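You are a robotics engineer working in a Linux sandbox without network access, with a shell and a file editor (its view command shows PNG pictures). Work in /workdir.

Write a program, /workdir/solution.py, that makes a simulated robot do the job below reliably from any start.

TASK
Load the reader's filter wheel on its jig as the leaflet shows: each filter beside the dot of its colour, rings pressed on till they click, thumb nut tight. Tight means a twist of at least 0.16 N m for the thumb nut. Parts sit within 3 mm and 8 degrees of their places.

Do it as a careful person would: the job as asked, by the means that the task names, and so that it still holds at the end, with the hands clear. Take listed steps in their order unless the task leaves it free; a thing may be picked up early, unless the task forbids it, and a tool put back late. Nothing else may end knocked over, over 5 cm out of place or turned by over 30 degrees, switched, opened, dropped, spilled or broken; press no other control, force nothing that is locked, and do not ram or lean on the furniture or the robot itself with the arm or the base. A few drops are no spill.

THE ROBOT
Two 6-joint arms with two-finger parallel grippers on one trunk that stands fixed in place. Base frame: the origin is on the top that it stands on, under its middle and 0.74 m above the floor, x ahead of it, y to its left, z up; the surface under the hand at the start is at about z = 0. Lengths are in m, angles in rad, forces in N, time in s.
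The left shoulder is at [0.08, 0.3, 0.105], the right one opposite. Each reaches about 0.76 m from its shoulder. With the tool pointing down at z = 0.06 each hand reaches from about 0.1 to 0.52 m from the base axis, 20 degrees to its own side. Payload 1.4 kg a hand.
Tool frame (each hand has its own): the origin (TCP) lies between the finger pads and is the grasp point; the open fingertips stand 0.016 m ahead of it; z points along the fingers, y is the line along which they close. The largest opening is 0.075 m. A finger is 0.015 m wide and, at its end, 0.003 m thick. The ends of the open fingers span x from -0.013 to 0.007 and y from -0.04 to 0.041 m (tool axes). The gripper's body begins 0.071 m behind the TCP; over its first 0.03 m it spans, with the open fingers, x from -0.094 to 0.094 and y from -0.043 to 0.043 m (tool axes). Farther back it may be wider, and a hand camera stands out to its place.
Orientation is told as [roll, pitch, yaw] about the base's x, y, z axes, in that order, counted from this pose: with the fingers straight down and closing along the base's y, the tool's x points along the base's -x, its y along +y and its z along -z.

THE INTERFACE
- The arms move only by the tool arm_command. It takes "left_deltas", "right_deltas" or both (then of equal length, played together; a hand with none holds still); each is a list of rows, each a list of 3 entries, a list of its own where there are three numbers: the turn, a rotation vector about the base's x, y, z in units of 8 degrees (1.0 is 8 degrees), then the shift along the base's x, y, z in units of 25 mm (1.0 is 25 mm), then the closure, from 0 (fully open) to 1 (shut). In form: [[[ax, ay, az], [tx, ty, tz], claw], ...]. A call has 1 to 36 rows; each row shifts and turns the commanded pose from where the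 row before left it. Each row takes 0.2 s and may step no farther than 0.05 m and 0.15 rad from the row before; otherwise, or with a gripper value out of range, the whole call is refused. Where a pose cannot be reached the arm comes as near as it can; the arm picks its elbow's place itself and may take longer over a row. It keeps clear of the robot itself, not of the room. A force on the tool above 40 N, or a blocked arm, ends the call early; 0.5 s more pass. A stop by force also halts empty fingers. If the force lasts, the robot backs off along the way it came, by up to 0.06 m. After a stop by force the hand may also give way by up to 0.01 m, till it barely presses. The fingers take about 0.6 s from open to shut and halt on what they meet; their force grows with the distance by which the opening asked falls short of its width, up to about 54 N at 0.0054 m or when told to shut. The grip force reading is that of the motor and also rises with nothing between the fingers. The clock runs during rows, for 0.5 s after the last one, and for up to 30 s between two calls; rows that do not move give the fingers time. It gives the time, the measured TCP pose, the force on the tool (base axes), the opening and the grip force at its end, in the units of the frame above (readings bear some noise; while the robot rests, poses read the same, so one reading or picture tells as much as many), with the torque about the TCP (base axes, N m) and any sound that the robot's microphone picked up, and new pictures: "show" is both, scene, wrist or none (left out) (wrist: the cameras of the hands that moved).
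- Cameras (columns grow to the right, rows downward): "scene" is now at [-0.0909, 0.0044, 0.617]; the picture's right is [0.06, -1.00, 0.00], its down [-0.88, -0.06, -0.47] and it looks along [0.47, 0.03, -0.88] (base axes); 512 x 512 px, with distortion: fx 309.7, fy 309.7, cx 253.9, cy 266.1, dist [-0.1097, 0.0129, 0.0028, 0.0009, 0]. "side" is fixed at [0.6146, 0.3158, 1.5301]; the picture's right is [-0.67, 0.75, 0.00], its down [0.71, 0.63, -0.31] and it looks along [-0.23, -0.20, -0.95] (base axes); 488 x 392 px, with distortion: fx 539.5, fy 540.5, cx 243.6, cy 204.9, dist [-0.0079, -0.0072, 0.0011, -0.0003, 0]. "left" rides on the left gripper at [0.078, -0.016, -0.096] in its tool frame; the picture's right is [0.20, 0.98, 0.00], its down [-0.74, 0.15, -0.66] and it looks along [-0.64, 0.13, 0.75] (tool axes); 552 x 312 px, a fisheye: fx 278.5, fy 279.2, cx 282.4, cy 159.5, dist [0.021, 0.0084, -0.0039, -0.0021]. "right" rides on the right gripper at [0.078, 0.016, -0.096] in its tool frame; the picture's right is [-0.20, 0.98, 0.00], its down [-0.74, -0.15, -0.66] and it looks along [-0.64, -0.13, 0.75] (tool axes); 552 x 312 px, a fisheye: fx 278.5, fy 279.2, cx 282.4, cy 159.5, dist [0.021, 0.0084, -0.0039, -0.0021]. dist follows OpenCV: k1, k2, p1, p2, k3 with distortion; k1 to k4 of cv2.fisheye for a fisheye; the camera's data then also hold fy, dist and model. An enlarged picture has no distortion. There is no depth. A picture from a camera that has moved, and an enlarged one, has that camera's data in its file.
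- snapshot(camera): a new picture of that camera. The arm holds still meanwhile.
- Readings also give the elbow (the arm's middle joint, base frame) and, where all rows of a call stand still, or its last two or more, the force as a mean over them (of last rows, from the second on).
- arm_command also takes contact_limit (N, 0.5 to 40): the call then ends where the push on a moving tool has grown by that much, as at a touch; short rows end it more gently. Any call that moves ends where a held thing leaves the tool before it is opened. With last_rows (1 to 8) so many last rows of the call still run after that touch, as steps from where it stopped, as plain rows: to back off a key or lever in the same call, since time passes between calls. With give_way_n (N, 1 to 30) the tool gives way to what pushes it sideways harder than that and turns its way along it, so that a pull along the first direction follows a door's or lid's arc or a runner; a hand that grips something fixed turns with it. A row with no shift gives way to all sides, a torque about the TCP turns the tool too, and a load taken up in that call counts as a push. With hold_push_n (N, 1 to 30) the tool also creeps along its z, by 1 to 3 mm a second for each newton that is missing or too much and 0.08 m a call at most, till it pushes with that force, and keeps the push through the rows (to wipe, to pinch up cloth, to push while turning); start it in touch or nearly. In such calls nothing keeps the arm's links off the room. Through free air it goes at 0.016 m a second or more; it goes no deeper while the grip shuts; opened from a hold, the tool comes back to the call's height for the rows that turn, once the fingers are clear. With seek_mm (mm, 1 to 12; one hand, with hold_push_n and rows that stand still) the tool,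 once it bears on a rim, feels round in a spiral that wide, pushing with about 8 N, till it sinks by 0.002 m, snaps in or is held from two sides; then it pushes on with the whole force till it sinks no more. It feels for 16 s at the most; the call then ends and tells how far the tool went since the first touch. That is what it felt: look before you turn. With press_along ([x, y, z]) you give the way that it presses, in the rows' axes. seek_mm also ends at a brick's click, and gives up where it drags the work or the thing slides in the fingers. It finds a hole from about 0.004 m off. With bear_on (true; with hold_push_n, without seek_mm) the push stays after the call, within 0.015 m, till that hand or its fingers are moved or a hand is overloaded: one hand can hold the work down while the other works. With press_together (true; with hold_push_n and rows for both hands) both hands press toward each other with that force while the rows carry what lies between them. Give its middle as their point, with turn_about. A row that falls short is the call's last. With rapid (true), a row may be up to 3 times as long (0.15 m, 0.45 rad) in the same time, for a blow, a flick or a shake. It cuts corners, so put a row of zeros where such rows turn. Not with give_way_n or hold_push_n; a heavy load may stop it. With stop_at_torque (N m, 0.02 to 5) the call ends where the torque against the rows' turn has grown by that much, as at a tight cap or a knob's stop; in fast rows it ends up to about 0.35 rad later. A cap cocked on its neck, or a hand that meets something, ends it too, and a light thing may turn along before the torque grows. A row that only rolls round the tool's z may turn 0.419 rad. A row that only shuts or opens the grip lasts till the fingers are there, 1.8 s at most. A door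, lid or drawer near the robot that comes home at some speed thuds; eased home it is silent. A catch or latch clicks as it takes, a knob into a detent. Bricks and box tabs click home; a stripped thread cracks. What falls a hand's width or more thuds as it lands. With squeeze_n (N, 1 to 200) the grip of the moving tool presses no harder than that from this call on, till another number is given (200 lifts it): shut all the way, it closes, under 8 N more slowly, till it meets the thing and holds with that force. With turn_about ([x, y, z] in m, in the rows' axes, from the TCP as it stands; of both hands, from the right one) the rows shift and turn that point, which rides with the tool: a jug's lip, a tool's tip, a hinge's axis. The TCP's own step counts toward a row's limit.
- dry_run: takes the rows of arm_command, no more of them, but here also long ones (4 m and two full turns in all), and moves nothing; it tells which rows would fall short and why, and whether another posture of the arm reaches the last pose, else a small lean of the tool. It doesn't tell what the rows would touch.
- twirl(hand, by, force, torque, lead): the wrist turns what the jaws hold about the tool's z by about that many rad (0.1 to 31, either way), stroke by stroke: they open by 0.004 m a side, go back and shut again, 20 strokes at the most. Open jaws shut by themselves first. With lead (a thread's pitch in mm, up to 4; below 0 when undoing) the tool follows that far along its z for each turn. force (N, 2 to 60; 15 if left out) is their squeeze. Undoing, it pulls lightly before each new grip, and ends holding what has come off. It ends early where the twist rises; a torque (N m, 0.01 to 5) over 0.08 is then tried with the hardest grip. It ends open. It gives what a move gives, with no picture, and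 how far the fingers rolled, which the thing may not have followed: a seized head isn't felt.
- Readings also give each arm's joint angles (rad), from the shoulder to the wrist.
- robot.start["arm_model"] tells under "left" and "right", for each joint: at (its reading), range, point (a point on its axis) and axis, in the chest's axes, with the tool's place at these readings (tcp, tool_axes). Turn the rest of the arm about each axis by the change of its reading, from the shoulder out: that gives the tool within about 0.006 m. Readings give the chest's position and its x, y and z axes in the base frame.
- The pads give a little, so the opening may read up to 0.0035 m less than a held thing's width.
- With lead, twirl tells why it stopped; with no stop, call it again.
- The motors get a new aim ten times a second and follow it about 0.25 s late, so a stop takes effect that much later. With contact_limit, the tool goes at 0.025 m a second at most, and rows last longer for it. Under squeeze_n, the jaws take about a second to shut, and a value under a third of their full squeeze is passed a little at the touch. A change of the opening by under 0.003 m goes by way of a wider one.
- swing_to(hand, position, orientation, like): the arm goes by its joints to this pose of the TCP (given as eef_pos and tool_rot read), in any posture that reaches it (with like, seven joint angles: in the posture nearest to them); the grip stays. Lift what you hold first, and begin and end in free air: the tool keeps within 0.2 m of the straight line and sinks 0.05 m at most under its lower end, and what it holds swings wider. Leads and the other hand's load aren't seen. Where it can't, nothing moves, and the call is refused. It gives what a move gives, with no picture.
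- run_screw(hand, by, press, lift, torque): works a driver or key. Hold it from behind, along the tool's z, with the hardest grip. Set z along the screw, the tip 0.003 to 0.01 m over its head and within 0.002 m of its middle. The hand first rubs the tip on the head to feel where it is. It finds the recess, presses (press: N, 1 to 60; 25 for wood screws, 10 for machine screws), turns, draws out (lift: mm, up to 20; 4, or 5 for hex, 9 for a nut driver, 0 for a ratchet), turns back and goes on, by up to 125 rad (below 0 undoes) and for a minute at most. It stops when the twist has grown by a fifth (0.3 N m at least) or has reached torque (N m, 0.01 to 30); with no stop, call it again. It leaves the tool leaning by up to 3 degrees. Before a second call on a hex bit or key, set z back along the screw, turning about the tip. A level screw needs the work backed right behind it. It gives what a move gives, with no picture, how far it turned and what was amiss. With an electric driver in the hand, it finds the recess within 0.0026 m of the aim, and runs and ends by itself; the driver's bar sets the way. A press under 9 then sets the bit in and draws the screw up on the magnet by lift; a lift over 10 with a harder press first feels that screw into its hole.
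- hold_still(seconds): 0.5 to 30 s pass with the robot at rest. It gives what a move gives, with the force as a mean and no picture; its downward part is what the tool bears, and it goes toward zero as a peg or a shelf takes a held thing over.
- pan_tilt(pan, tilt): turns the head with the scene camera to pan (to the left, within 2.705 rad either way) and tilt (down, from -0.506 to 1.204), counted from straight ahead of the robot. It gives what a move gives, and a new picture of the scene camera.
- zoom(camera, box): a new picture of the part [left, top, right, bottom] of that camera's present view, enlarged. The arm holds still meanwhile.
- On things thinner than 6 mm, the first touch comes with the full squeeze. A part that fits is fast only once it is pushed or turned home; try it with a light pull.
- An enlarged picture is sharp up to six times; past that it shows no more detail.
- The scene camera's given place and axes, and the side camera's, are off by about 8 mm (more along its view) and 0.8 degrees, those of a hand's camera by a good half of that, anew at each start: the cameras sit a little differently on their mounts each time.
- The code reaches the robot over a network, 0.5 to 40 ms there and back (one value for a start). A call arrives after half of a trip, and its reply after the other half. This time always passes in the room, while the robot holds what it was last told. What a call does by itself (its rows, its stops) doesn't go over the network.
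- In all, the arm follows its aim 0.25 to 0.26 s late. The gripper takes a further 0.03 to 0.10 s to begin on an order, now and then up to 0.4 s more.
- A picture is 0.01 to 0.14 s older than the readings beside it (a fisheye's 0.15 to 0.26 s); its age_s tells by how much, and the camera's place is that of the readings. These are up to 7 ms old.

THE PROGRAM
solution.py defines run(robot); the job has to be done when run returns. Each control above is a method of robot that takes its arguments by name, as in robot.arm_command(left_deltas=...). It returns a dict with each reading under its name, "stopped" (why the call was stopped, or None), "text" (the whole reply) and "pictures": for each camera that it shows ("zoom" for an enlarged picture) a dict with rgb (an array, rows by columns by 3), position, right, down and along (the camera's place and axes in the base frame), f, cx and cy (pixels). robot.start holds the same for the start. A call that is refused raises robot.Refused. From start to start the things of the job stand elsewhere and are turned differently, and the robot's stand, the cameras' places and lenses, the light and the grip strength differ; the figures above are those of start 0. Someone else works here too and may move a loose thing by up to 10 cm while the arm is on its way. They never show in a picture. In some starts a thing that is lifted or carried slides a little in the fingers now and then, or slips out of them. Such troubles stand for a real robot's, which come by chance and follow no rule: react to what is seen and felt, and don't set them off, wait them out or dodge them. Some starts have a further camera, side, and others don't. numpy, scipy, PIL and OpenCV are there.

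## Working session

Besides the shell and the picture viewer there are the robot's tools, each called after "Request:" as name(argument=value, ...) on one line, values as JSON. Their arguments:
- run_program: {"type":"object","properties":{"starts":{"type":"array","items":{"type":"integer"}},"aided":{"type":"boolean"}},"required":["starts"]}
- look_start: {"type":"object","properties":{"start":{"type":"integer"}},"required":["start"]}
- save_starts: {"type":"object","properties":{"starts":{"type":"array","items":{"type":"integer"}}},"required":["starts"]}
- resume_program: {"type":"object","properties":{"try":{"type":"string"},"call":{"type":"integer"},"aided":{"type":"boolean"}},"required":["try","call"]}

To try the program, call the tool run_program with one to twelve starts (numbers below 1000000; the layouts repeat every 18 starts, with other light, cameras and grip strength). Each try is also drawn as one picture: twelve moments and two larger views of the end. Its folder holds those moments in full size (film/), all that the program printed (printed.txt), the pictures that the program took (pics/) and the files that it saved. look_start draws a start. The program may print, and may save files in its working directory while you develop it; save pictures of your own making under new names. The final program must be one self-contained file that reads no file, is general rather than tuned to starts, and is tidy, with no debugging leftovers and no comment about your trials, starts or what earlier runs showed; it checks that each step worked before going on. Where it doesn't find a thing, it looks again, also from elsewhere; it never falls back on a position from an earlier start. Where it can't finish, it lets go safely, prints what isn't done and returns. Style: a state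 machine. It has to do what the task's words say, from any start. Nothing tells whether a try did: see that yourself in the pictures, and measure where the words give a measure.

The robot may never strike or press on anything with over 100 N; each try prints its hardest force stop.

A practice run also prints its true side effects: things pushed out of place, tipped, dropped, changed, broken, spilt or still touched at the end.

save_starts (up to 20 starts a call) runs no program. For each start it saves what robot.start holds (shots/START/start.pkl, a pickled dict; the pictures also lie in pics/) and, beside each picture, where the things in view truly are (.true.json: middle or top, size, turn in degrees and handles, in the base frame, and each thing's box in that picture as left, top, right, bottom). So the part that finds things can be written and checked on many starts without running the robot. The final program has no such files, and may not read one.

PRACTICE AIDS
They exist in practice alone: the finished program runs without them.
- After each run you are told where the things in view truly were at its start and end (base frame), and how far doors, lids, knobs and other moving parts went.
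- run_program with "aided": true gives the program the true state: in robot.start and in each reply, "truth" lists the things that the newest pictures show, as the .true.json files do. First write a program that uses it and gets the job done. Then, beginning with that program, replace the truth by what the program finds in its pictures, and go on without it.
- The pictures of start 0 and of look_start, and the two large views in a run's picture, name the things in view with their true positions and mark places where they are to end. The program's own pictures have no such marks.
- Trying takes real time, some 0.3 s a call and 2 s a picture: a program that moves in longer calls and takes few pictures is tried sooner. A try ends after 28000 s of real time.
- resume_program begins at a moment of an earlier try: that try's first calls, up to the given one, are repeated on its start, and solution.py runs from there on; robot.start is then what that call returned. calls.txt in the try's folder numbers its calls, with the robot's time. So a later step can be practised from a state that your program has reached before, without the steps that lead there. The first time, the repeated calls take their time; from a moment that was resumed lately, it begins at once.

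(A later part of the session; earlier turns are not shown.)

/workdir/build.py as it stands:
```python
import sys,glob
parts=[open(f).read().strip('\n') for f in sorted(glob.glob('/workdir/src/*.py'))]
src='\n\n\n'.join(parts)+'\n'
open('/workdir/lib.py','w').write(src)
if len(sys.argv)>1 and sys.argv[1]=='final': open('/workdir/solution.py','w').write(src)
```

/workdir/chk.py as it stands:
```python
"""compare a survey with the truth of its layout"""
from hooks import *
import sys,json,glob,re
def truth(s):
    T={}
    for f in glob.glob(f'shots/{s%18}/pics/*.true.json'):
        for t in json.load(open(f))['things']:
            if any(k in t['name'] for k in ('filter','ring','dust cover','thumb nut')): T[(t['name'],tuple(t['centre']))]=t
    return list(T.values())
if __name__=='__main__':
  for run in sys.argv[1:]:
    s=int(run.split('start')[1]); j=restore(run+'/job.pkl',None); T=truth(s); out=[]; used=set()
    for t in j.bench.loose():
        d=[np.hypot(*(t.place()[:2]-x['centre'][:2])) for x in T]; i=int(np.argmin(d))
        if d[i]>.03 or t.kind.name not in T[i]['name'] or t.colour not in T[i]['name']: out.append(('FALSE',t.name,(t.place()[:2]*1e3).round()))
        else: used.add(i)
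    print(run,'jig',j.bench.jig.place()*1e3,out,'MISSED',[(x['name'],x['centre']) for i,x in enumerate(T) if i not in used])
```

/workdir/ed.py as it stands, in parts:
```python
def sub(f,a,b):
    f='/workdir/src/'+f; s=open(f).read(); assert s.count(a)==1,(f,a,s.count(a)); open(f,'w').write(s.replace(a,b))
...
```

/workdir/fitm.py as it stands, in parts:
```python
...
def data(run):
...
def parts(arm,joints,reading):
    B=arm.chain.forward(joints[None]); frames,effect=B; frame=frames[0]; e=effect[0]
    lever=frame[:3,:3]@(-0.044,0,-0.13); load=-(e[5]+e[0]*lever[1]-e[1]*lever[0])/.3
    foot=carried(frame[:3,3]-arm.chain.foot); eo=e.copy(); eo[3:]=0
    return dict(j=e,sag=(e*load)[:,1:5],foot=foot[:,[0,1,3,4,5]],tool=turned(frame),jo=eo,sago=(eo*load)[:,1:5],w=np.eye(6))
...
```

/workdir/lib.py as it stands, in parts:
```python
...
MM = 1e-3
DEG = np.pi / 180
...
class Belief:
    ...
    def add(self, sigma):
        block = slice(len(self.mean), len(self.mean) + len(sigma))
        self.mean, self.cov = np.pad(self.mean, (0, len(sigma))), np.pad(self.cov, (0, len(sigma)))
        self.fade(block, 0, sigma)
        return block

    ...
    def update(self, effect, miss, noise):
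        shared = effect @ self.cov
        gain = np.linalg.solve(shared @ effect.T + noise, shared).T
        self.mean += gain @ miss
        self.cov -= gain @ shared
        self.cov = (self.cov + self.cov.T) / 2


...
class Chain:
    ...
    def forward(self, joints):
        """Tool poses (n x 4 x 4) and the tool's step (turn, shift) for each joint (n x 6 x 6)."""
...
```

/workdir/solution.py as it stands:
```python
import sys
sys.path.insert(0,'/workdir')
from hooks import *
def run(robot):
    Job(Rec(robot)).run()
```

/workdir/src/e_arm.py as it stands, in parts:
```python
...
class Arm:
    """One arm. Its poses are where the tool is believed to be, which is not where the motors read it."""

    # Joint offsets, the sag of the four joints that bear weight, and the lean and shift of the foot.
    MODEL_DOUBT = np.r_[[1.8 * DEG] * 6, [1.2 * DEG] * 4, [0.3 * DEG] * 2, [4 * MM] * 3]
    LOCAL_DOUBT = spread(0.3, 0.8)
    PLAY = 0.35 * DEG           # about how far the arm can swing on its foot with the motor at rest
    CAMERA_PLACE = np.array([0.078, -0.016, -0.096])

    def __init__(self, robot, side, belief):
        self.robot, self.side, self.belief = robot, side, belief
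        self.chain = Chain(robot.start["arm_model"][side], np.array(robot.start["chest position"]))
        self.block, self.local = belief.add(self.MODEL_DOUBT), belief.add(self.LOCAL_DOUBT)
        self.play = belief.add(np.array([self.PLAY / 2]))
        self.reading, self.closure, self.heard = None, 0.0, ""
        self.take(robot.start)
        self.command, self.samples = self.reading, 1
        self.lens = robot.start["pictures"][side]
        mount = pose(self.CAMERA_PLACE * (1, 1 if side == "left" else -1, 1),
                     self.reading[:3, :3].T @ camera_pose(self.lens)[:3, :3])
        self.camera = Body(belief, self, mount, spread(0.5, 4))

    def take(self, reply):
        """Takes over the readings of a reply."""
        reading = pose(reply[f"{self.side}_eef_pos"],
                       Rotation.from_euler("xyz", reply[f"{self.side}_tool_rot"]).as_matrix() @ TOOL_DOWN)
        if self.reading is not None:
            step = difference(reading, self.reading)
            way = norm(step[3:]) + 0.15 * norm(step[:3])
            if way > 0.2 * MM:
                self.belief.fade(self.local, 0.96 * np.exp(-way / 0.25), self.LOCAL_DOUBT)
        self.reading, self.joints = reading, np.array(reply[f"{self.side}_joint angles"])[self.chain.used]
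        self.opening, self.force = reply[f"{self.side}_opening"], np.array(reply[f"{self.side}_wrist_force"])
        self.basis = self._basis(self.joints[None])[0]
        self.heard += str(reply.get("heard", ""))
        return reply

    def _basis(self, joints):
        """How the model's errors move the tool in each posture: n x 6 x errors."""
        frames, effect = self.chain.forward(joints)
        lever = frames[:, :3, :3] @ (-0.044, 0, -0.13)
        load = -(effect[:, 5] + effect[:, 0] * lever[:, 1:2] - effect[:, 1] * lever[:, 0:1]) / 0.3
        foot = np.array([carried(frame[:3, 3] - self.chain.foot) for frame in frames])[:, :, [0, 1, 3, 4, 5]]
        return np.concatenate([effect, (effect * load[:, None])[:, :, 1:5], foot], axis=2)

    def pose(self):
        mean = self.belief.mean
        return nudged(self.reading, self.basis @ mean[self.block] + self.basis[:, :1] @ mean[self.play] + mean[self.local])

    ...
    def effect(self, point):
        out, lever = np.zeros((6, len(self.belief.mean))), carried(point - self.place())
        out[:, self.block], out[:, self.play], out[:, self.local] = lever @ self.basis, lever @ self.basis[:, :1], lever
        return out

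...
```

```bash
cd /workdir && cat src/c_vision.py; cat fitm.py; cat lg.py st.py ed.py
```

```text
# ---------------------------------------------------------------- finding edges in pictures

class View:
    """An enlarged, distortion-free picture and the camera that took it."""

    def __init__(self, picture, camera):
        self.camera = camera
        self.image = cv2.GaussianBlur(picture["rgb"].astype(np.float32), (0, 0), 0.8)
        self.size = np.array(self.image.shape[1::-1])
        self.f, self.centre = picture["f"], np.array([picture["cx"], picture["cy"]])
        self.covered = np.zeros(self.image.shape[:2], np.uint8)
        self.mount, self.pose = camera.base(), camera.pose()

    def pixels(self, points):
        local = apply(inv(self.pose), points)
        return self.f * local[..., :2] / np.maximum(local[..., 2:], 1e-3) + self.centre

    def motion(self, points, origin):
        """How the points' pixels move with a step (turn, shift) about origin: n x 2 x 6."""
        local = apply(inv(self.pose), points)
        depth = local[:, 2, None, None]
        slope = np.concatenate([np.tile(np.eye(2), (len(local), 1, 1)), -local[:, :2, None] / depth], axis=2)
        shift = self.f / depth * slope @ self.pose[:3, :3].T
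        return np.concatenate([np.cross((points - origin)[:, None], shift), shift], axis=2)

    def cover(self, corners):
        """Marks the convex body with these corners as standing in the way."""
        hull = cv2.convexHull(np.clip(self.pixels(corners), -9000, 9000).astype(np.int32))
        cv2.fillConvexPoly(self.covered, hull, 1)
        cv2.polylines(self.covered, [hull], True, 1, int(self.f / 70) + 4)

    def shows(self, pixels):
        column, row = np.clip(pixels, 0, self.size - 1).astype(int).T
        return ((pixels > 3) & (pixels < self.size - 4)).all(axis=1) & (self.covered[row, column] == 0)

    def sample(self, pixels):
        pixels = pixels.astype(np.float32)
        return cv2.remap(self.image, pixels[..., 0], pixels[..., 1], cv2.INTER_CUBIC, borderMode=cv2.BORDER_REPLICATE)

    def colour(self, points):
        """The median colour (red, green, blue) at the points, or None if they don't show."""
        pixels = self.pixels(points)
        pixels = pixels[self.shows(pixels)]
        return np.median(self.sample(pixels[None])[0], axis=0) if len(pixels) else None

    def edges_across(self, pixels, normals, reach):
        """The distance along each normal to the likeliest edge within reach, and its contrast."""
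        steps = np.arange(-reach - 1, reach + 1.01, 0.5)
        lines = pixels[:, None] + steps[:, None] * normals[:, None]
        along = normals[:, None, ::-1] * (-1.5, 1.5)
        profile = (self.sample(lines - along) + self.sample(lines) + self.sample(lines + along)) / 3
        slope = np.linalg.norm(profile[:, 2:] - profile[:, :-2], axis=2)
        before, middle, after = slope[:, :-2], slope[:, 1:-1], slope[:, 2:]
        peaks = middle * (middle >= after) * (middle > before) * np.exp(-0.5 * (steps[2:-2] / reach) ** 2)
        best = np.arange(len(pixels)), peaks.argmax(axis=1)
        bend = np.minimum(before[best] - 2 * middle[best] + after[best], -1e-6)
        offset = steps[2:-2][best[1]] + np.clip(0.25 * (before[best] - after[best]) / bend, -0.5, 0.5)
        return offset, middle[best] * (peaks[best] > 0)


def edge_directions(image, faint):
    """Twice the edges' direction as a complex number for each pixel, of length near 1 on a clear edge."""
    across, down = cv2.Sobel(image, -1, 1, 0), cv2.Sobel(image, -1, 0, 1)
    xx, yy, xy = (across * across).sum(2), (down * down).sum(2), (across * down).sum(2)
    return ((xx - yy + 2j * xy) / (xx + yy + faint ** 2)).astype(np.complex64)


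def hue_and_saturation(colour):
    hue, saturation, _ = cv2.cvtColor(np.float32([[colour]]) / 255, cv2.COLOR_RGB2HSV)[0, 0]
    return hue, saturation


def hue_gap(one, two):
    return abs((one - two + 180) % 360 - 180)


@dataclass
class Match:
    pose: np.ndarray            # the best pose by the picture and the guess
    rest: np.ndarray            # the further step to the best pose by the picture alone
    noise: np.ndarray           # the covariance of the latter
    share: float                # of the edge points in view, those that lie on an edge
    count: int                  # how many those are


class Matcher:
    """Fits a shape's edges to a view, starting from a guessed pose and the guess's covariance."""

    COARSE = 4

    def __init__(self, view, shape, guess, doubt, hidden=None):
        self.view, self.shape, self.guess, self.doubt, self.hidden = view, shape, guess, doubt, hidden

    def outline(self, frame, clipped=True):
        """Pixels, normals and pixel motion of the edge points that should show."""
        view = self.view
        points, tangents = self.shape.outline(apply(inv(frame), view.pose[:3, 3]))
        points, tangents = apply(frame, points), tangents @ frame[:3, :3].T
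        keep = view.shows(view.pixels(points)) if clipped else np.ones(len(points), bool)
        if self.hidden is not None:
            keep &= ~self.hidden(points)
        points, tangents = points[keep], tangents[keep]
        motion = view.motion(points, frame[:3, 3])
        along = np.einsum("nij,nj->ni", motion[:, :, 3:], tangents)
        normals = along[:, ::-1] * (-1, 1) / np.linalg.norm(along, axis=1, keepdims=True)
        return view.pixels(points), normals, motion

    def variants(self):
        """The guess, bent in the two ways that its doubt changes the outline most, shifts aside."""
        _, normals, motion = self.outline(self.guess)
        if len(normals) < 12:
            return []
        root = np.linalg.cholesky(self.doubt)
        effect = np.einsum("ni,nij->nj", normals, motion) @ root
        effect -= normals @ np.linalg.lstsq(normals, effect, rcond=None)[0]
        _, sizes, ways = np.linalg.svd(effect / np.sqrt(len(normals)), full_matrices=False)
        counts = np.minimum((2.5 * sizes[:2] / 5 + 0.4).astype(int), (4, 2))
        amounts = [np.linspace(-2.5, 2.5, 2 * count + 3)[1:-1] for count in counts]
        return [nudged(self.guess, root @ (a * ways[0] + b * ways[1])) for a in amounts[0] for b in amounts[1]]

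    def candidates(self):
        """Poses near the guess whose outline lies best on the picture's edges, the best first."""
        view, step = self.view, self.COARSE
        small = cv2.resize(view.image, None, fx=1 / step, fy=1 / step, interpolation=cv2.INTER_AREA)
        field = edge_directions(cv2.GaussianBlur(small, (0, 0), 0.7), 50) * (view.covered[::step, ::step] == 0)
        found = []
        for frame in self.variants():
            pixels, normals, motion = self.outline(frame)
            if len(pixels) < 12:
                continue
            middle = motion.mean(axis=0)
            scatter = middle @ self.doubt @ middle.T + np.eye(2)
            reach = int(min(3.5 * np.sqrt(scatter.diagonal().max()), 220) / step) + 1
            padded = np.pad(field, reach)
            score = np.zeros((2 * reach + 1,) * 2, np.float32)
            for (column, row), turn in zip((pixels / step).astype(int), (normals @ (1, -1j)) ** 2):
                score += (padded[row:row + len(score), column:column + len(score)] * np.complex64(turn)).real
            shifts = np.stack(np.meshgrid(*[np.arange(-reach, reach + 1) * step] * 2), axis=-1)
            score = score / len(pixels) - 0.006 * (shifts @ np.linalg.inv(scatter) * shifts).sum(-1)
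            best = np.unravel_index(score.argmax(), score.shape)
            found.append((score[best], nudged(frame, self.doubt @ middle.T @ np.linalg.solve(scatter, shifts[best]))))
        return [frame for _, frame in sorted(found, key=lambda entry: -entry[0])[:3]] + [self.guess]

    def refine(self, frame):
        stiffness = np.linalg.inv(self.doubt)
        for reach in (9, 6, 4, 3, 2, 2):
            pixels, normals, motion = self.outline(frame)
            if len(pixels) < 12:
                return None
            offset, contrast = self.view.edges_across(pixels, normals, reach)
            effect = np.einsum("ni,nij->nj", normals, motion)
            trust = np.clip((contrast - 1) / 8, 0, 1) * min(1, 60 / len(pixels))
            away, step = difference(frame, self.guess), np.zeros(6)
            for scale in np.array([0.6, 0.35, 0.25, 0.25]) * reach:
                weight = trust / (1 + ((offset - effect @ step) / scale) ** 2) ** 2 / max(0.4, scale / 2) ** 2
                information, pull = effect.T @ (effect * weight[:, None]), effect.T @ (weight * offset)
                step = np.linalg.solve(information + stiffness, pull - stiffness @ away)
            frame = nudged(frame, step)
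        noise = np.linalg.inv(information + np.diag(spread(30, 200) ** -2.0))
        on_edge = (np.abs(offset - effect @ step) < 1) & (contrast > 2.5)
        return frame, noise, noise @ (pull - information @ step), on_edge

    def best(self):
        fits = [fit for fit in map(self.refine, self.candidates()) if fit is not None]
        if not fits:
            return None
        frame, noise, rest, on_edge = max(fits, key=lambda fit: fit[3].mean())
        return Match(frame, rest, noise, on_edge.mean(), int(on_edge.sum()))


# ---------------------------------------------------------------- spotting things on the table

def spots(view, kind, middle, reach):
    """The places within reach of middle where the kind's circles show, the clearest first."""
    cell = 2 * MM if kind.radius > 0.05 else MM
    ticks = np.arange(-reach, reach, cell)
    grid = np.stack(np.meshgrid(middle[0] + ticks, middle[1] + ticks), axis=-1)
    blur = 0.4 * cell * view.f / norm(view.pose[:3, 3] - [*middle[:2], 0])
    image = cv2.GaussianBlur(view.image, (0, 0), blur)
    score = 0
    for height, radius in kind.face:
        pixels = view.pixels(np.dstack([grid, np.full(grid.shape[:2], height)])).astype(np.float32)
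        from_above = cv2.remap(image, pixels[..., 0], pixels[..., 1], cv2.INTER_LINEAR, borderMode=cv2.BORDER_REPLICATE)
        field = edge_directions(from_above, 35) * view.shows(pixels.reshape(-1, 2)).reshape(grid.shape[:2])
        span = np.arange(-int(radius / cell) - 2, int(radius / cell) + 3)
        place = span + 1j * span[:, None]
        band = np.exp(-0.5 * ((np.abs(place) - radius / cell) / 0.6) ** 2)
        kernel = band / band.sum() * np.exp(2j * np.angle(place)) / len(kind.face)
        for part in (np.real, np.imag):
            score = score + cv2.filter2D(part(field).copy(), -1, part(kernel), borderType=cv2.BORDER_CONSTANT)
    peaks = (score == cv2.dilate(score, np.ones((21, 21)))) & (score > 0.3)
    return grid[peaks][np.argsort(-score[peaks])][:16]


def direction(view, kind, place):
    """The yaw of a marked thing at place, as its edges give it: right up to its symmetry."""
    def fit(yaw):
        frame = upright(place, yaw)
        pixels, normals, _ = Matcher(view, kind.shape, frame, None).outline(frame)
        return np.minimum(view.edges_across(pixels, normals, 2)[1], 10).mean() if len(pixels) else 0
    return max(np.arange(0, 360 / kind.mark[3], 2) * DEG, key=fit)


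def turn_to_mark(view, kind, frame):
    """By how much the frame has to turn to point at the thing's triangle; None if no triangle stands out."""
    x, z, sign, symmetry = kind.mark
    turns, contrasts = np.arange(symmetry) * 2 * np.pi / symmetry, np.zeros(symmetry)
    for index, turn in enumerate(turns):
        colours = [view.colour(ring_of_points(frame @ upright((0, 0, 0), turn) @ pose((x, y, 0)), 1.2 * MM, z))
                   for y in (0, -0.012, 0.012)]
        if all(colour is not None for colour in colours):
            contrasts[index] = min(sign * np.log((colours[0].mean() + 10) / (beside.mean() + 10)) for beside in colours[1:])
    second, best = np.sort(contrasts)[-2:]
    return turns[contrasts.argmax()] if best > 0.2 + 2 * max(second, 0) else None


def ring_of_points(frame, radius, height):
    return apply(frame, [radius * heading(angle) + UP * height for angle in np.arange(24) * 15 * DEG])


def hue_name(colour):
    """The name of a filter's or a dot's colour; None for any other."""
    hue, saturation = hue_and_saturation(colour)
    name = min(HUES, key=lambda name: hue_gap(hue, HUES[name]))
    least = 0.28 if name in ("green", "purple") else 0.47
    return name if saturation > least and hue_gap(hue, HUES[name]) < 25 else None


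def dot_name(view, frame, angle):
    """The colour of the dot at this angle on a wheel at frame, None if it doesn't show."""
    points = ring_of_points(pose(DOT_RADIUS * heading(angle)), 0.003, 0.0085)
    points = points[~WHEEL.shape.hides(points, apply(inv(frame), view.pose[:3, 3]), 0.4 * MM)]
    colour = view.colour(apply(frame, points)) if len(points) > 6 else None
    return None if colour is None else hue_name(colour)


def colour_name(view, kind, frame):
    """The colour of a filter at frame, "" for another kind that looks right, None for what does not."""
    radius, height = {FILTER: (0.006, 0.016), RING: (0.015, 0.015), NUT: (0.007, 0.024),
                      COVER: (0.009, 0.017), WHEEL: (0.035, 0.008), JIG: (0.045, 0.0143)}[kind]
    colour = view.colour(ring_of_points(frame, radius, height))
    if colour is None:
        return None
    if kind is FILTER:
        return hue_name(colour)
    hue, saturation = hue_and_saturation(colour)
    around = view.colour(ring_of_points(frame, kind.radius + 0.012, 0))
    lightness = colour.mean() / (around.mean() if around is not None else 110)
    right = {RING: saturation < 0.25 and lightness > 0.95, JIG: saturation < 0.25 and lightness > 0.7,
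             WHEEL: lightness < 0.7, NUT: saturation > 0.45 and hue_gap(hue, BRASS_HUE) < 14,
             COVER: saturation > 0.22 and hue_gap(hue, TURQUOISE_HUE) < 16}[kind]
    return "" if right else None
"""compare arm error models on logged measurements"""
from chk import *
np.set_printoptions(precision=1)
def jigtruth(s):
    return {10:(.3365,-.13),17:(.3368,-.13)}.get(s%18,(.3865,.02))
def data(run):
    s=int(run.split('start')[1]); j=restore(run+'/job.pkl',None); M=pickle.load(open(run+'/meas.pkl','rb')); T=truth(s); out={}
    for arm in j.bench.arms:
        rows=[]; mount=arm.camera.local()
        for m in M:
            if m['side']!=arm.side or 'nut' in m['name'] and not m['loose']: continue
            seen=m['reading']@mount@m['rel']; p=m['at'][:3,3]
            if m['name']=='wheel' and not m['loose']: goal=upright((*jigtruth(s),.0143),yaw_of(j.wheel.pose())); yawok=True
            elif m['name']=='jig': goal=upright((*jigtruth(s),0),np.pi); yawok=True
            elif m['loose']:
                c=[t for t in T if m['name'] in t['name'] and (m['name']!='wheel' or 'filter wheel'==t['name'])]
                t=min(c,key=lambda t:np.hypot(*(p[:2]-t['centre'][:2])))
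                if np.hypot(*(p[:2]-t['centre'][:2]))>.012: continue
                goal=upright((*t['centre'][:2],0),yaw_of(seen)); yawok=False
            else: continue
            miss=difference(goal,seen); L=carried(seen[:3,3]-m['reading'][:3,3])
            noise=m['noise']+PICTURE_NOISE+np.diag(spread((.6,.6,50),.6)**2 if not yawok else spread(.1,.3)**2)+L@np.diag(spread(.25,.7)**2)@L.T
            W=np.linalg.inv(np.linalg.cholesky(noise))
            if m['name']=='wheel' and not m['loose']: W=W*.5
            rows.append((m['joints'],m['reading'],L,miss,W))
        if len(rows)>25: out[run[-7:]+arm.side[0]]=(arm,rows)
    return out
def parts(arm,joints,reading):
    B=arm.chain.forward(joints[None]); frames,effect=B; frame=frames[0]; e=effect[0]
    lever=frame[:3,:3]@(-0.044,0,-0.13); load=-(e[5]+e[0]*lever[1]-e[1]*lever[0])/.3
    foot=carried(frame[:3,3]-arm.chain.foot); eo=e.copy(); eo[3:]=0
    return dict(j=e,sag=(e*load)[:,1:5],foot=foot[:,[0,1,3,4,5]],tool=turned(frame),jo=eo,sago=(eo*load)[:,1:5],w=np.eye(6))
D_=DEG
MODELS={'A now':dict(j=[1.8*D_]*6,sag=[1.2*D_]*4,foot=[.3*D_]*2+[4*MM]*3),
 'A2':dict(j=np.r_[.4,.8,.8,3,1.5,2.5]*D_,sag=[.8*D_]*4,foot=[.5*D_]*2+[12*MM,4*MM,3*MM]),
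 'B tool':dict(j=[.4*D_]*6,sag=[.7*D_]*4,foot=[.2*D_]*2+[2*MM]*3,tool=spread(2.5,3)),
 'C jo':dict(j=[.4*D_]*6,sag=[.7*D_]*4,foot=[.2*D_]*2+[2*MM]*3,jo=np.r_[1,1,1,3,1.5,2.5]*D_),
 'D w':dict(j=[.4*D_]*6,sag=[.7*D_]*4,foot=[.2*D_]*2+[2*MM]*3,w=spread(2.5,3)),
 'E all':dict(j=[.5*D_]*6,sag=[.7*D_]*4,foot=[.2*D_]*2+[2*MM]*3,tool=spread(2.5,3),jo=np.r_[1,1,1,2.5,1.5,2.5]*D_)}
def fit(arm,rows,model):
    sg=np.concatenate([model[k] for k in model]); A=[];b=[]
    for joints,reading,L,miss,W in rows:
        P=parts(arm,joints,reading); A.append(W@L@np.hstack([P[k] for k in model])*sg); b.append(W@miss)
    A=np.vstack(A); b=np.concatenate(b); w=np.ones(len(b))
    for _ in range(5):
        H=A.T@(A*w[:,None])+np.eye(len(sg)); x=np.linalg.solve(H,A.T@(w*b)); r=b-A@x; w=1/(1+(r/3)**2)
    return (9*np.log1p((r/3)**2)).sum()+x@x+np.linalg.slogdet(H)[1],x*sg,r
if __name__=='__main__':
    D={}
    for run in sys.argv[1:]: D.update(data(run))
    print(list(D),[len(v[1]) for v in D.values()])
    for name,model in MODELS.items():
        F=[fit(*v,model) for v in D.values()]; print(name,np.array([f[0] for f in F]),'sum %.0f'%sum(f[0] for f in F))
        if name[0] in 'BCE':
            for f in F:
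                i=0; o=[]
                for k,v in model.items(): o.append(k+str(f[1][i:i+len(v)]/np.where(np.array(v)*0+(k in('foot','tool','w'))*(np.arange(len(v))>=len(v)-3)>0,MM,DEG))); i+=len(v)
                print('    ',*o)
"""the log of a run between two call numbers, shortened"""
import sys,re
run,a,b=sys.argv[1],int(sys.argv[2]),int(sys.argv[3]); n=0
if not run.startswith('runs'): run='runs/'+run.replace('_','_start')
for l in open(run+'/log.txt'):
    m=re.search(r'\[(\d+)\]',l)
    if m: n=int(m[1])
    if a<=n<=b and not l.startswith(('   ->','FOUND')):
        l=re.sub(r'\s+',' ',l.strip()).replace('[ ','[').replace(' ]',']')
        l=re.sub(r' rest \[.*','',l); l=re.sub(r"\{'stopped in.*",'',l).replace(' {} ',' ').replace('; the commanded pose is now the measured one','')
        l=re.sub(r'(\.\d)\d+',r'\1',l) if 'share' not in l else re.sub(r'(share \d\.\d\d.*? at )(.*)',lambda m:m[1]+re.sub(r'(\.\d)\d+',r'\1',m[2]),l)
        print(l[:260])
"""summary of the states of runs"""
import sys,re
for run in sys.argv[1:]:
    L=open(run+'/log.txt').read().split('\n'); out=[]; line=''
    for l in L:
        m=re.match(r'=== \[(\d+)\] (\w+)',l)
        if m:
            if m[2]=='CHOOSE': out.append(line); line=f'[{m[1]}]'
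            else: line+=' '+m[2].lower()
        elif l.startswith('PLAN'): line+=' '+re.sub(r'\s+',' ',l[5:])+' :'
        elif l.startswith('DOTS'): line+=l[4:]
    out.append(line)
    print(run)
    for l in out:
        l=re.sub(r'( turn_nut)+',lambda m:' turn_nut x%d'%(len(m[0])//9),l).replace(' approach grip carry align insert press release',' ok').replace(' approach grip carry align insert release',' ok')
        print('  ',l)
def sub(f,a,b):
    f='/workdir/src/'+f; s=open(f).read(); assert s.count(a)==1,(f,a,s.count(a)); open(f,'w').write(s.replace(a,b))
def between(f,a,b,new):
    f='/workdir/src/'+f; s=open(f).read(); i=s.index(a); j=s.index(b,i) if b else len(s); open(f,'w').write(s[:i]+new+s[j:])
```

```bash
cd /workdir && cat chk.py; cat > fitm2.py <<'E'
from fitm import *
import fitm
from scipy.optimize import minimize
D={}
for run in sys.argv[1:]: D.update(data(run))
def cols(arm,joints,reading,anchor):
    P=parts(arm,joints,reading); P0=parts(arm,arm.chain.rest,None)
    j=P['j'].copy(); sag=P['sag'].copy(); foot=P['foot'].copy()
    if anchor==1: j[3:]-=P0['j'][3:]
    if anchor==2: j[3:]-=P0['j'][3:]; sag[3:]-=P0['sag'][3:]
    if anchor==3:  # shift in the tool frame
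        R=arm.chain.forward(joints[None])[0][0][:3,:3]; R0=arm.chain.tool[:3,:3]; j[3:]-=R@R0.T@P0['j'][3:]
    return np.hstack([j,sag,foot])
def system(anchor):
    out=[]
    for arm,rows in D.values():
        out.append((np.vstack([W@L@cols(arm,j,r,anchor) for j,r,L,miss,W in rows]),np.concatenate([W@miss for j,r,L,miss,W in rows])))
    return out
U=np.r_[[DEG]*12,[MM]*3]
def fit2(A,b,sg,mu):
    b=b-A@(mu*U); A=A*(sg*U); w=np.ones(len(b))
    for _ in range(4):
        H=A.T@(A*w[:,None])+np.eye(len(sg)); x=np.linalg.solve(H,A.T@(w*b)); r=b-A@x; w=1/(1+(r/3)**2)
    return (9*np.log1p((r/3)**2)).sum()+x@x+np.linalg.slogdet(H)[1],x*sg+mu
print(list(D))
for anchor in range(4):
    S=system(anchor); sg=np.r_[.4,.8,.8,3,1.5,2.5,[.8]*4,.5,.5,(12 if anchor==0 else 4),4,3]; mu=np.zeros(15)
    for it in range(3):
        X=np.array([fit2(A,b,sg,mu)[1] for A,b in S])
    F=[fit2(A,b,sg,mu) for A,b in S]
    print('anchor',anchor,np.array([f[0] for f in F]),sum(f[0] for f in F))
    for f in F: print('   ',f[1])
E
python3 fitm2.py runs/030_start{10,17,3} runs/030_start4 2>&1 | tail -50; ls runs | tail -20
```

```text
"""compare a survey with the truth of its layout"""
from hooks import *
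import sys,json,glob,re
def truth(s):
    T={}
    for f in glob.glob(f'shots/{s%18}/pics/*.true.json'):
        for t in json.load(open(f))['things']:
            if any(k in t['name'] for k in ('filter','ring','dust cover','thumb nut')): T[(t['name'],tuple(t['centre']))]=t
    return list(T.values())
if __name__=='__main__':
  for run in sys.argv[1:]:
    s=int(run.split('start')[1]); j=restore(run+'/job.pkl',None); T=truth(s); out=[]; used=set()
    for t in j.bench.loose():
        d=[np.hypot(*(t.place()[:2]-x['centre'][:2])) for x in T]; i=int(np.argmin(d))
        if d[i]>.03 or t.kind.name not in T[i]['name'] or t.colour not in T[i]['name']: out.append(('FALSE',t.name,(t.place()[:2]*1e3).round()))
        else: used.add(i)
    print(run,'jig',j.bench.jig.place()*1e3,out,'MISSED',[(x['name'],x['centre']) for i,x in enumerate(T) if i not in used])
['start10r', 'start17r', '_start3l', '_start3r', '_start4r']
anchor 0 [376.9 362.6 233.3 167.7 165.4] 1305.8135151456638
    [-0.2 -0.3 -0.2  5.7  0.5 -2.   0.6  0.6  1.1  0.5 -0.2 -1.2 25.   3.3 -5.2]
    [-0.  -1.  -0.2  2.8  0.4  2.4  0.9  0.7  2.1  0.1  0.1 -0.8 12.8 -0.8 -2.4]
    [ 0.6 -0.8  0.1  0.1  2.3  1.7  0.6  0.3  0.6  1.1 -0.1 -0.7  1.4 -1.  -1.2]
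    [ 0.1 -0.5 -1.  -0.8  0.8  1.2  0.7  0.9  0.4  0.4 -0.1 -0.9 -4.6  0.5 -1.3]
    [-0.6 -0.3 -0.5 -1.  -1.1  1.7  0.8  1.   1.2 -0.   0.3 -0.9 -3.4 -2.7  0.9]
anchor 1 [366.7 361.6 231.8 166.8 164.3] 1291.1477709552976
    [-0.2 -0.3 -0.2  5.8  0.5 -2.   0.6  0.4  1.1  0.5 -0.2 -1.2  1.  -1.1  0.9]
    [-0.  -0.9 -0.   2.9  0.4  2.4  0.8  0.4  2.3  0.1  0.1 -0.8  0.4 -0.5  4.6]
    [ 0.6 -0.7  0.2  0.2  2.3  1.7  0.6  0.1  0.7  1.1 -0.1 -0.8 -0.4  0.7  1.6]
    [ 0.1 -0.4 -0.9 -0.6  0.8  1.2  0.6  0.7  0.5  0.4 -0.1 -0.9  1.3 -0.4  3. ]
    [-0.6 -0.1 -0.3 -1.  -1.1  1.7  0.7  0.8  1.4 -0.   0.3 -0.9  2.  -2.   2.1]
anchor 2 [368.6 358.9 231.4 165.9 164.6] 1289.3784228133986
    [-0.2 -0.4 -0.2  5.8  0.5 -2.   0.6  0.5  1.   0.5 -0.2 -1.2 -0.  -1.1 -4.5]
    [-0.  -1.  -0.2  2.9  0.4  2.4  0.9  0.6  2.1  0.1  0.1 -0.8 -0.5 -0.4 -2. ]
    [ 0.6 -0.9  0.1  0.2  2.4  1.7  0.7  0.3  0.6  1.1 -0.1 -0.7 -0.6  0.7 -2.3]
    [ 0.1 -0.6 -1.  -0.7  0.8  1.2  0.7  0.9  0.4  0.4 -0.2 -0.8 -0.7 -0.4 -2.7]
    [-0.6 -0.4 -0.5 -1.1 -1.1  1.7  0.7  1.1  1.2 -0.   0.2 -0.8 -0.3 -2.  -3.7]
anchor 3 [1100.7  519.4  225.9  174.   172.6] 2192.5971360014023
    [ 0.5  1.7 -2.6  2.4  0.8 -1.3 -0.4  6.7 -3.2  0.8 -0.  -1.3 26.3  0.3 12.4]
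    [-0.1  0.7 -1.2  1.1  0.4  2.3  0.1  3.3  2.   0.4  0.1 -1.  12.2 -0.7  7.2]
    [ 0.8  0.1  0.5 -0.5  2.3  1.8  0.2  0.3  0.   0.3 -0.1 -0.8  2.5  0.2 -0.6]
    [ 0.3  0.2  0.8 -1.   0.9  1.4  0.4 -1.2  0.3  0.  -0.2 -0.8 -3.6  0.  -3.9]
    [-0.7 -0.2  1.  -0.9 -0.9  1.6  0.9 -0.9  1.4 -0.4  0.5 -0.8 -4.  -1.5 -2.6]
024_start17
024_start2
024_start3
024_start4
024_start8
025_start10
025_start3
025_start5
025_start6
025_start7
025_start9
026_start0
026_start10
027_start10
028_start0
029_start17
030_start10
030_start17
030_start3
030_start4
```

```bash
cd /workdir && python3 - <<'E'
import re
s=open('fitm2.py').read()
s=s.replace("    if anchor==3:","    if anchor==4: j[3:]-=P0['j'][3:]; sag[3:]-=P0['sag'][3:]; foot[3:,:2]-=P0['foot'][3:,:2]\n    if anchor==3:")
s=s[:s.index("for anchor in range(4):")]+'''S=system(4); sg=np.r_[.4,.8,.8,3,1.5,2.5,[.8]*4,.5,.5,4,4,3]; mu=np.zeros(15)
for it in range(12):
    X=[];V=[]
    for A,b in S:
        c,x=fit2(A,b,sg,mu); r=b-A@(x*U); w=1/(1+(r/3)**2); A2=A*(sg*U); V.append(np.diag(np.linalg.inv(A2.T@(A2*w[:,None])+np.eye(15)))*sg**2); X.append(x)
    X=np.array(X); mu=X.mean(0)*np.r_[[0]*6,[1]*9]; sg=np.sqrt(((X-mu)**2).mean(0)+np.mean(V,0))
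np.set_printoptions(precision=2); print('mu',mu); print('sg',sg)
F=[fit2(A,b,sg,mu) for A,b in S]; print(np.array([f[0] for f in F]),sum(f[0] for f in F))
for k,f in zip(D,F): print('   ',k,f[1])
'''
open('fitm2.py','w').write(s)
E
python3 fitm2.py runs/030_start{10,17,3} runs/030_start4 2>&1 | tail -50; python3 st.py runs/030_start{3,17,4}
```

```text
['start10r', 'start17r', '_start3l', '_start3r', '_start4r']
mu [-0.   -0.   -0.    0.    0.    0.    0.71  0.48  2.14  3.85 -0.07 -0.91 -2.07 -0.48  2.13]
sg [0.4  0.69 0.17 2.85 1.25 1.85 0.06 0.12 0.42 1.46 0.08 0.15 0.14 0.74 0.28]
[331.43 325.35 199.59 138.88 143.98] 1139.2289680344436
    start10r [-0.19 -0.4   0.07  5.5   0.56 -2.04  0.67  0.48  1.94  4.97 -0.14 -1.12 -2.17 -0.66  2.23]
    start17r [-0.04 -0.78 -0.03  2.77  0.42  2.39  0.76  0.48  2.59  3.42  0.06 -0.82 -2.06 -0.62  2.53]
    _start3l [ 0.6  -0.95 -0.04  0.13  2.26  1.64  0.71  0.45  2.03  4.99 -0.08 -0.81 -2.03  0.52  2.03]
    _start3r [ 0.1  -0.5  -0.19 -1.22  0.81  1.19  0.72  0.45  1.97  3.51 -0.11 -0.95 -2.02 -0.06  1.99]
    _start4r [-0.63 -0.62  0.05 -1.03 -1.25  1.77  0.71  0.54  2.19  3.02 -0.07 -0.82 -2.07 -1.59  1.88]
runs/030_start3
    survey
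   [26] wheel <- wheel [254.46 204.09 -0. ] left cost 1.06 tilt 16 pick -10 put -70 cpu 1.4 : approach grip carry align insert align insert release
   [72] read_dots ['red', 'purple', 'blue', 'green', 'yellow', 'orange']
   [75] red filter at pocket 1 <- red filter [212.92 -31.72 -0.01] right cost 0.69 tilt 8 pick 60 put 50 cpu 10.1 : ok
   [101] purple filter at pocket 2 <- purple filter [ 323.6 -203.79 -0.01] right cost 0.77 tilt 12 pick 20 put 40 cpu 9.1 : approach grip carry align set_down
   [129] orange filter at pocket 6 <- orange filter [ 295.86 -310.18 -0.01] right cost 0.77 tilt 12 pick 0 put 50 cpu 6.9 : approach grip carry align set_down
   [157] orange filter at pocket 6 <- orange filter [239.24 -38.62 0. ] left cost 0.63 tilt 4 pick -60 put -40 cpu 6.0 : ok
   [177] purple filter at pocket 2 <- purple filter [ 299.66 -139.39 0. ] right cost 0.78 tilt 12 pick 30 put 40 cpu 7.3 : ok
   [197] blue filter at pocket 3 <- blue filter [ 229.35 -108.83 0.08] left cost 0.85 tilt 16 pick -70 put -40 cpu 4.8 : ok
   [217] yellow filter at pocket 5 <- yellow filter [ 245.43 -176.2 -0.01] left cost 0.90 tilt 16 pick -70 put -30 cpu 2.8 : ok
   [244] green filter at pocket 4 <- green filter [ 261.49 -382.67 0.01] right cost 2.79 tilt -32 pick 80 put -70 cpu 2.0 : ok
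   [266] ring at pocket 1 <- ring [ 408.55 -246.47 -0.01] right cost 0.73 tilt 8 pick 10 put 50 cpu 10.3 : ok
   [286] ring at pocket 6 <- ring [ 419.7 -328.43 0.01] right cost 0.84 tilt 12 pick 0 put 50 cpu 6.4 : ok
   [311] ring at pocket 5 <- ring [ 506.02 -235.85 -0. ] right cost 0.95 tilt 20 pick 10 put 50 cpu 5.5 : ok
   [340] ring at pocket 3 <- ring [ 558.21 -333.16 -0.01] right cost 0.95 tilt 16 pick 0 put 20 cpu 4.2 : ok
   [361] ring at pocket 2 <- ring [ 471.93 -106.99 -0.01] right cost 0.98 tilt 12 pick 20 put 10 cpu 3.2 : ok
   [382] ring at pocket 4 <- ring [365.8 -95.95 0. ] left cost 1.10 tilt 16 pick -80 put -50 cpu 1.7 : ok
   [403] cover <- cover [397.51 406.94 0.07] left cost 0.79 tilt 12 pick 20 put -40 cpu 1.3 : ok
   [422] nut <- nut [482.62 113.16 -0.02] left cost 1.28 tilt 20 pick -20 put 20 cpu 1.1 : approach grip carry align start_nut turn_nut x13 finish
runs/030_start17
    survey
   [46] wheel <- wheel [164.38 109.9 0.08] right cost 0.73 tilt 8 pick 80 put 30 cpu 1.5 : approach grip carry align set_down
   [84] wheel <- wheel [220.28 80.46 0. ] right cost 0.65 tilt 4 pick 70 put 30 cpu 1.9 : ok
   [117] read_dots ['red', 'purple', 'blue', 'green', 'yellow', 'orange']
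   [121] blue filter at pocket 3 <- blue filter [ 232.79 -245.46 -0.01] right cost 0.56 tilt 0 pick 10 put 20 cpu 10.3 : ok
   [139] green filter at pocket 4 <- green filter [ 273.74 -373.44 -0.01] right cost 0.59 tilt 4 pick -20 put 30 cpu 8.0 : ok
   [158] red filter at pocket 1 <- red filter [ 143.28 -200.33 -0.01] right cost 0.64 tilt 0 pick 20 put 30 cpu 6.1 : ok
   [177] purple filter at pocket 2 <- purple filter [ 196.25 -330.17 0.01] right cost 0.85 tilt 0 pick -50 put 20 cpu 5.6 : approach
   [179] purple filter at pocket 2 <- purple filter [ 193.34 -327.66 0.02] right cost 0.68 tilt 0 pick -50 put 20 cpu 5.3 : ok
   [200] yellow filter at pocket 5 <- yellow filter [ 154.38 -524.66 -0.04] right cost 2.68 tilt 20 pick -70 put 40 cpu 3.2 : ok
   [221] orange filter at pocket 6 <- orange filter [ 146.77 -307.4 -0.11] right cost 2.81 tilt -26 pick -60 put 130 cpu 1.2 : ok
   [243] ring at pocket 5 <- ring [ 349.8 -402.51 0.01] right cost 0.58 tilt 0 pick -20 put 40 cpu 9.4 : ok
   [264] ring at pocket 3 <- ring [ 346.8 -338.22 -0. ] right cost 0.60 tilt 0 pick -10 put 20 cpu 7.1 : approach recover search
   [278] ring at pocket 3 <- ring [ 397.09 -362.16 -0.01] right cost 0.59 tilt 0 pick -10 put 20 cpu 7.1 : ok
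   [301] ring at pocket 1 <- ring [ 419.3 -276.94 0.01] right cost 0.67 tilt 4 pick 0 put 30 cpu 5.8 : ok
   [321] ring at pocket 6 <- ring [ 441.36 -425.19 -0.01] right cost 0.68 tilt 0 pick -30 put 50 cpu 5.0 : ok
   [342] ring at pocket 2 <- ring [ 231.01 -160.39 -0.01] right cost 0.77 tilt 0 pick 10 put 10 cpu 2.6 : ok
   [367] ring at pocket 4 <- ring [ 512.17 -496.55 -0.01] right cost 1.07 tilt 12 pick -20 put 30 cpu 1.2 : ok
   [386] cover <- cover [383.33 182.21 0.12] left cost 1.01 tilt 20 pick -20 put -60 cpu 1.7 : ok
   [413] nut <- nut [409.93 10.25 -0.01] right cost 0.88 tilt 8 pick 40 put 60 cpu 1.2 : approach grip carry align start_nut turn_nut x13 finish
runs/030_start4
    survey
   [26] wheel <- wheel [207.49 226.19 0.07] right cost 1.16 tilt 24 pick 60 put 60 cpu 1.4 : approach grip recover search
   [48] wheel <- wheel [206.66 224.77 0.09] right cost 1.16 tilt 24 pick 70 put 70 cpu 1.4 : ok
   [80] read_dots ['red', 'purple', 'blue', 'green', 'yellow', 'orange']
   [84] red filter at pocket 1 <- red filter [ 264.86 -151.09 -0.01] right cost 0.72 tilt 8 pick 40 put 50 cpu 9.4 : ok
   [108] purple filter at pocket 2 <- purple filter [ 321.12 -232.81 -0.01] right cost 0.79 tilt 12 pick 10 put 40 cpu 8.8 : ok
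   [129] blue filter at pocket 3 <- blue filter [184.75 -37.95 -0.01] left cost 0.84 tilt 16 pick -70 put -40 cpu 6.0 : approach grip carry align set_down
   [160] blue filter at pocket 3 <- blue filter [239.29 58.27 0. ] left cost 0.85 tilt 16 pick -50 put -40 cpu 5.8 : ok
   [187] yellow filter at pocket 5 <- yellow filter [ 214.61 -281. -0.02] right cost 1.09 tilt 20 pick -30 put 50 cpu 4.8 : approach recover search
   [205] yellow filter at pocket 5 <- yellow filter [ 184.95 -225.78 -0.01] left cost 1.04 tilt 24 pick -80 put -30 cpu 4.6 : approach grip carry align set_down
   [234] yellow filter at pocket 5 <- yellow filter [320.57 179.84 0. ] left cost 0.62 tilt 4 pick -20 put -30 cpu 4.8 : approach grip carry align set_down
   [262] yellow filter at pocket 5 <- yellow filter [319.09 179.43 0. ] left cost 0.63 tilt 4 pick -20 put -30 cpu 5.1 : approach grip carry align insert align set_down
   [308] yellow filter at pocket 5 <- yellow filter [319.11 176.95 0. ] left cost 0.62 tilt 4 pick -30 put -30 cpu 4.6 : ok recover search
   [379] orange filter at pocket 6 <- orange filter [ 128.52 -206.41 0.01] right cost 1.77 tilt -14 pick 0 put 160 cpu 2.8 : approach recover search
   [422] orange filter at pocket 6 <- orange filter [ 108.51 -201.09 -0.01] left cost 1.47 tilt 36 pick -110 put -40 cpu 1.9 : approach
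   [424] finish
```

```bash
cd /workdir && python3 - <<'E'
from ed import *
sub('e_arm.py','''    # Joint offsets, the sag of the four joints that bear weight, and the lean and shift of the foot.
    MODEL_DOUBT = np.r_[[1.8 * DEG] * 6, [1.2 * DEG] * 4, [0.3 * DEG] * 2, [4 * MM] * 3]
''','''    # Joint offsets, the sag of the four joints that bear weight, and the lean and shift of the foot.
    MODEL_GUESS = np.r_[np.r_[np.zeros(6), 0.7, 0.5, 2.1, 3.8, 0, -0.9] * DEG, -2 * MM, 0, 2 * MM]
    MODEL_DOUBT = np.r_[np.r_[0.5, 0.8, 0.7, 3, 2, 2.5, 0.2, 0.25, 0.6, 1.8, 0.15, 0.25] * DEG, [1.2 * MM] * 3]
''')
sub('e_arm.py','''        self.play = belief.add(np.array([self.PLAY / 2]))
''','''        self.play = belief.add(np.array([self.PLAY / 2]))
        belief.mean[self.block] = self.MODEL_GUESS
        # In the start posture the readings have the tool's place right, though not its axes.
        self.gauge = np.zeros((6, len(self.MODEL_GUESS)))
        self.gauge[3:, :-3] = self._basis(self.chain.rest[None])[0, 3:, :-3]
''')
sub('e_arm.py','''[:, :, 1:5], foot], axis=2)
''','''[:, :, 1:5], foot], axis=2) - self.gauge
''')
sub('e_arm.py','''        self.basis = self._basis(self.joints[None])[0]
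''','''        self.basis = self._basis(self.joints[None])[0]
        self.swing = self.basis[:, :1] + self.gauge[:, :1]
''')
sub('e_arm.py','self.basis[:, :1] @ mean[self.play]','self.swing @ mean[self.play]')
sub('e_arm.py','lever @ self.basis[:, :1], lever','lever @ self.swing, lever')
E
python3 build.py; python3 lg.py 030_3 112 128
```

```text
[112] t=206.0 right rows 9 at [384.6 -36.6 56.2] yaw 40 lean 11.7 open 23.3 F [-4.6 -4.3 -1.6] M [0.0, -0.0, -0.0]
[113] match filter share 0.86 n 89 at [388.7 -33.6 28.3] d [-0.3 -0.7 0.3] [0.5 0.0 -0.5]
[113] match wheel share 0.55 n 129 at [387.3 17.6 13.4] d [-0.1 0.2 -0.0] [-0.7 -0.8 -1.2]
[113] match wheel share 0.57 n 135 at [387.0 17.4 13.5] d [-0.3 0.6 -0.1] [-0.9 -1.1 -1.1]
OFF True [1.1 0.5 12.1] lean 0.1 held [1.0 -0.0 27.7]
[114] t=208.3 right rows 7 at [385.0 -36.1 57.2] yaw 40 lean 11.9 open 23.3 F [-2.4 -2.8 -1.] M [0.0, 0.0, 0.0]
[115] match filter share 0.84 n 87 at [389.2 -33.1 29.3] d [-0.3 -0.7 0.3] [0.5 0.1 -0.5]
[115] match wheel share 0.61 n 149 at [388.4 19.0 15.6] d [0.0 0.0 -0.1] [0.4 0.4 0.9]
[115] match wheel share 0.60 n 147 at [388.3 18.9 15.7] d [0.0 0.0 -0.1] [0.4 0.3 1.1]
OFF True [0.6 -0.2 11.4] lean 0.1 held [1.0 -0.0 27.7]
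[116] t=210.8 right rows 7 at [384.7 -36.0 56.3] yaw 40 lean 11.7 open 23.3 F [-1.1 -1.7 -0.1] M [0.0, -0.0, 0.0]
[117] match filter share 0.88 n 91 at [388.8 -33.0 28.4] d [-0.4 -0.7 0.3] [0.6 0.0 -0.6]
[117] match wheel share 0.62 n 154 at [388.0 18.5 14.7] d [-0.0 0.0 -0.] [0.0 0.0 0.1]
[117] match wheel share 0.61 n 153 at [387.9 18.4 14.8] d [-0.1 0.1 -0.0] [-0.0 -0.1 0.2]
OFF True [0.5 0.2 11.2] lean 0.2 held [1.0 -0.0 27.7]
[118] t=213.2 right rows 7 at [384.1 -36.8 56.3] yaw 40 lean 11.6 open 23.3 F [1.3 1.3 0.2] M [-0.0, -0.0, 0.0]
[119] match filter share 0.85 n 88 at [388.1 -33.9 28.4] d [-0.3 -0.6 0.3] [0.5 0.0 -0.5]
[119] match wheel share 0.64 n 158 at [387.8 18.6 14.8] d [0. -0.0 -0.0] [-0.1 0.0 0.1]
[119] match wheel share 0.60 n 147 at [387.7 18.4 15.0] d [-0.0 0.0 -0.0] [-0.2 -0.1 0.3]
OFF True [0.0 -0.6 11.2] lean 0.3 held [1.0 -0.0 27.7]
[120] t=216.0 right rows 7 at [383.0 -35.7 56.6] yaw 40 lean 11.5 open 23.3 F [1.6 0.8 -1.] M [0.0, 0.0, 0.0]
[121] match filter share 0.86 n 89 at [387.0 -32.8 28.7] d [-0.4 -0.8 0.3] [0.5 0.0 -0.5]
[121] match wheel share 0.60 n 151 at [387.9 18.7 15.0] d [-0.0 -0.0 0.0] [-0.0 0.2 0.3]
[121] match wheel share 0.60 n 150 at [387.8 18.6 15.1] d [-0.1 -0. 0.0] [-0.1 0.1 0.4]
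OFF True [-1.1 0.3 11.3] lean 0.4 held [1.0 -0.0 27.7]
[122] t=218.6 right rows 7 at [383.2 -35.7 56.1] yaw 40 lean 11.5 open 23.3 F [1.9 0.4 0.2] M [-0.0, -0.0, 0.0]
[123] match filter share 0.84 n 87 at [387.2 -32.7 28.1] d [-0.3 -0.8 0.3] [0.5 0.0 -0.5]
[123] match wheel share 0.60 n 148 at [387.9 18.5 14.7] d [-0.0 0.0 0.0] [-0.0 0.0 0.0]
[123] match wheel share 0.60 n 150 at [387.8 18.4 14.7] d [-0.1 0.0 0.0] [-0.1 -0.0 0.1]
OFF True [-1.0 0.6 10.9] lean 0.3 held [1.0 -0.0 27.7]
OFFSET [-1.0 0.6 10.9]
=== [123] SET_DOWN purple filter at pocket 2
[124] t=224.2 right rows 20 at [296.1 -142.1 55.9] yaw 30 lean 11.7 open 23.3 F [1. 0.7 -0.7] M [0.0, 0.0, 0.0]
[125] match filter share 0.71 n 75 at [300.0 -140.1 28.4] d [-1.5 1.4 0.3] [-0.0 -0.1 -0.1]
[126] t=226.0 right rows 5 at [294.7 -142.7 34.1] yaw 30 lean 11.7 open 23.3 F [-1. -0.1 0.9] M [-0.0, 0.0, 0.0]
[127] t=227.5 right rows 5 at [295.6 -142.1 26.8] yaw 30 lean 11.7 open 23.3 F [1.4 0. 6.2] M [-0.0, -0.0, 0.0]
[128] t=229.1 right rows 2 at [295.6 -141.6 27.3] yaw 30 lean 11.8 open 38.2 F [0.5 -0.5 0.5] M [0.0, 0.0, 0.0]
```

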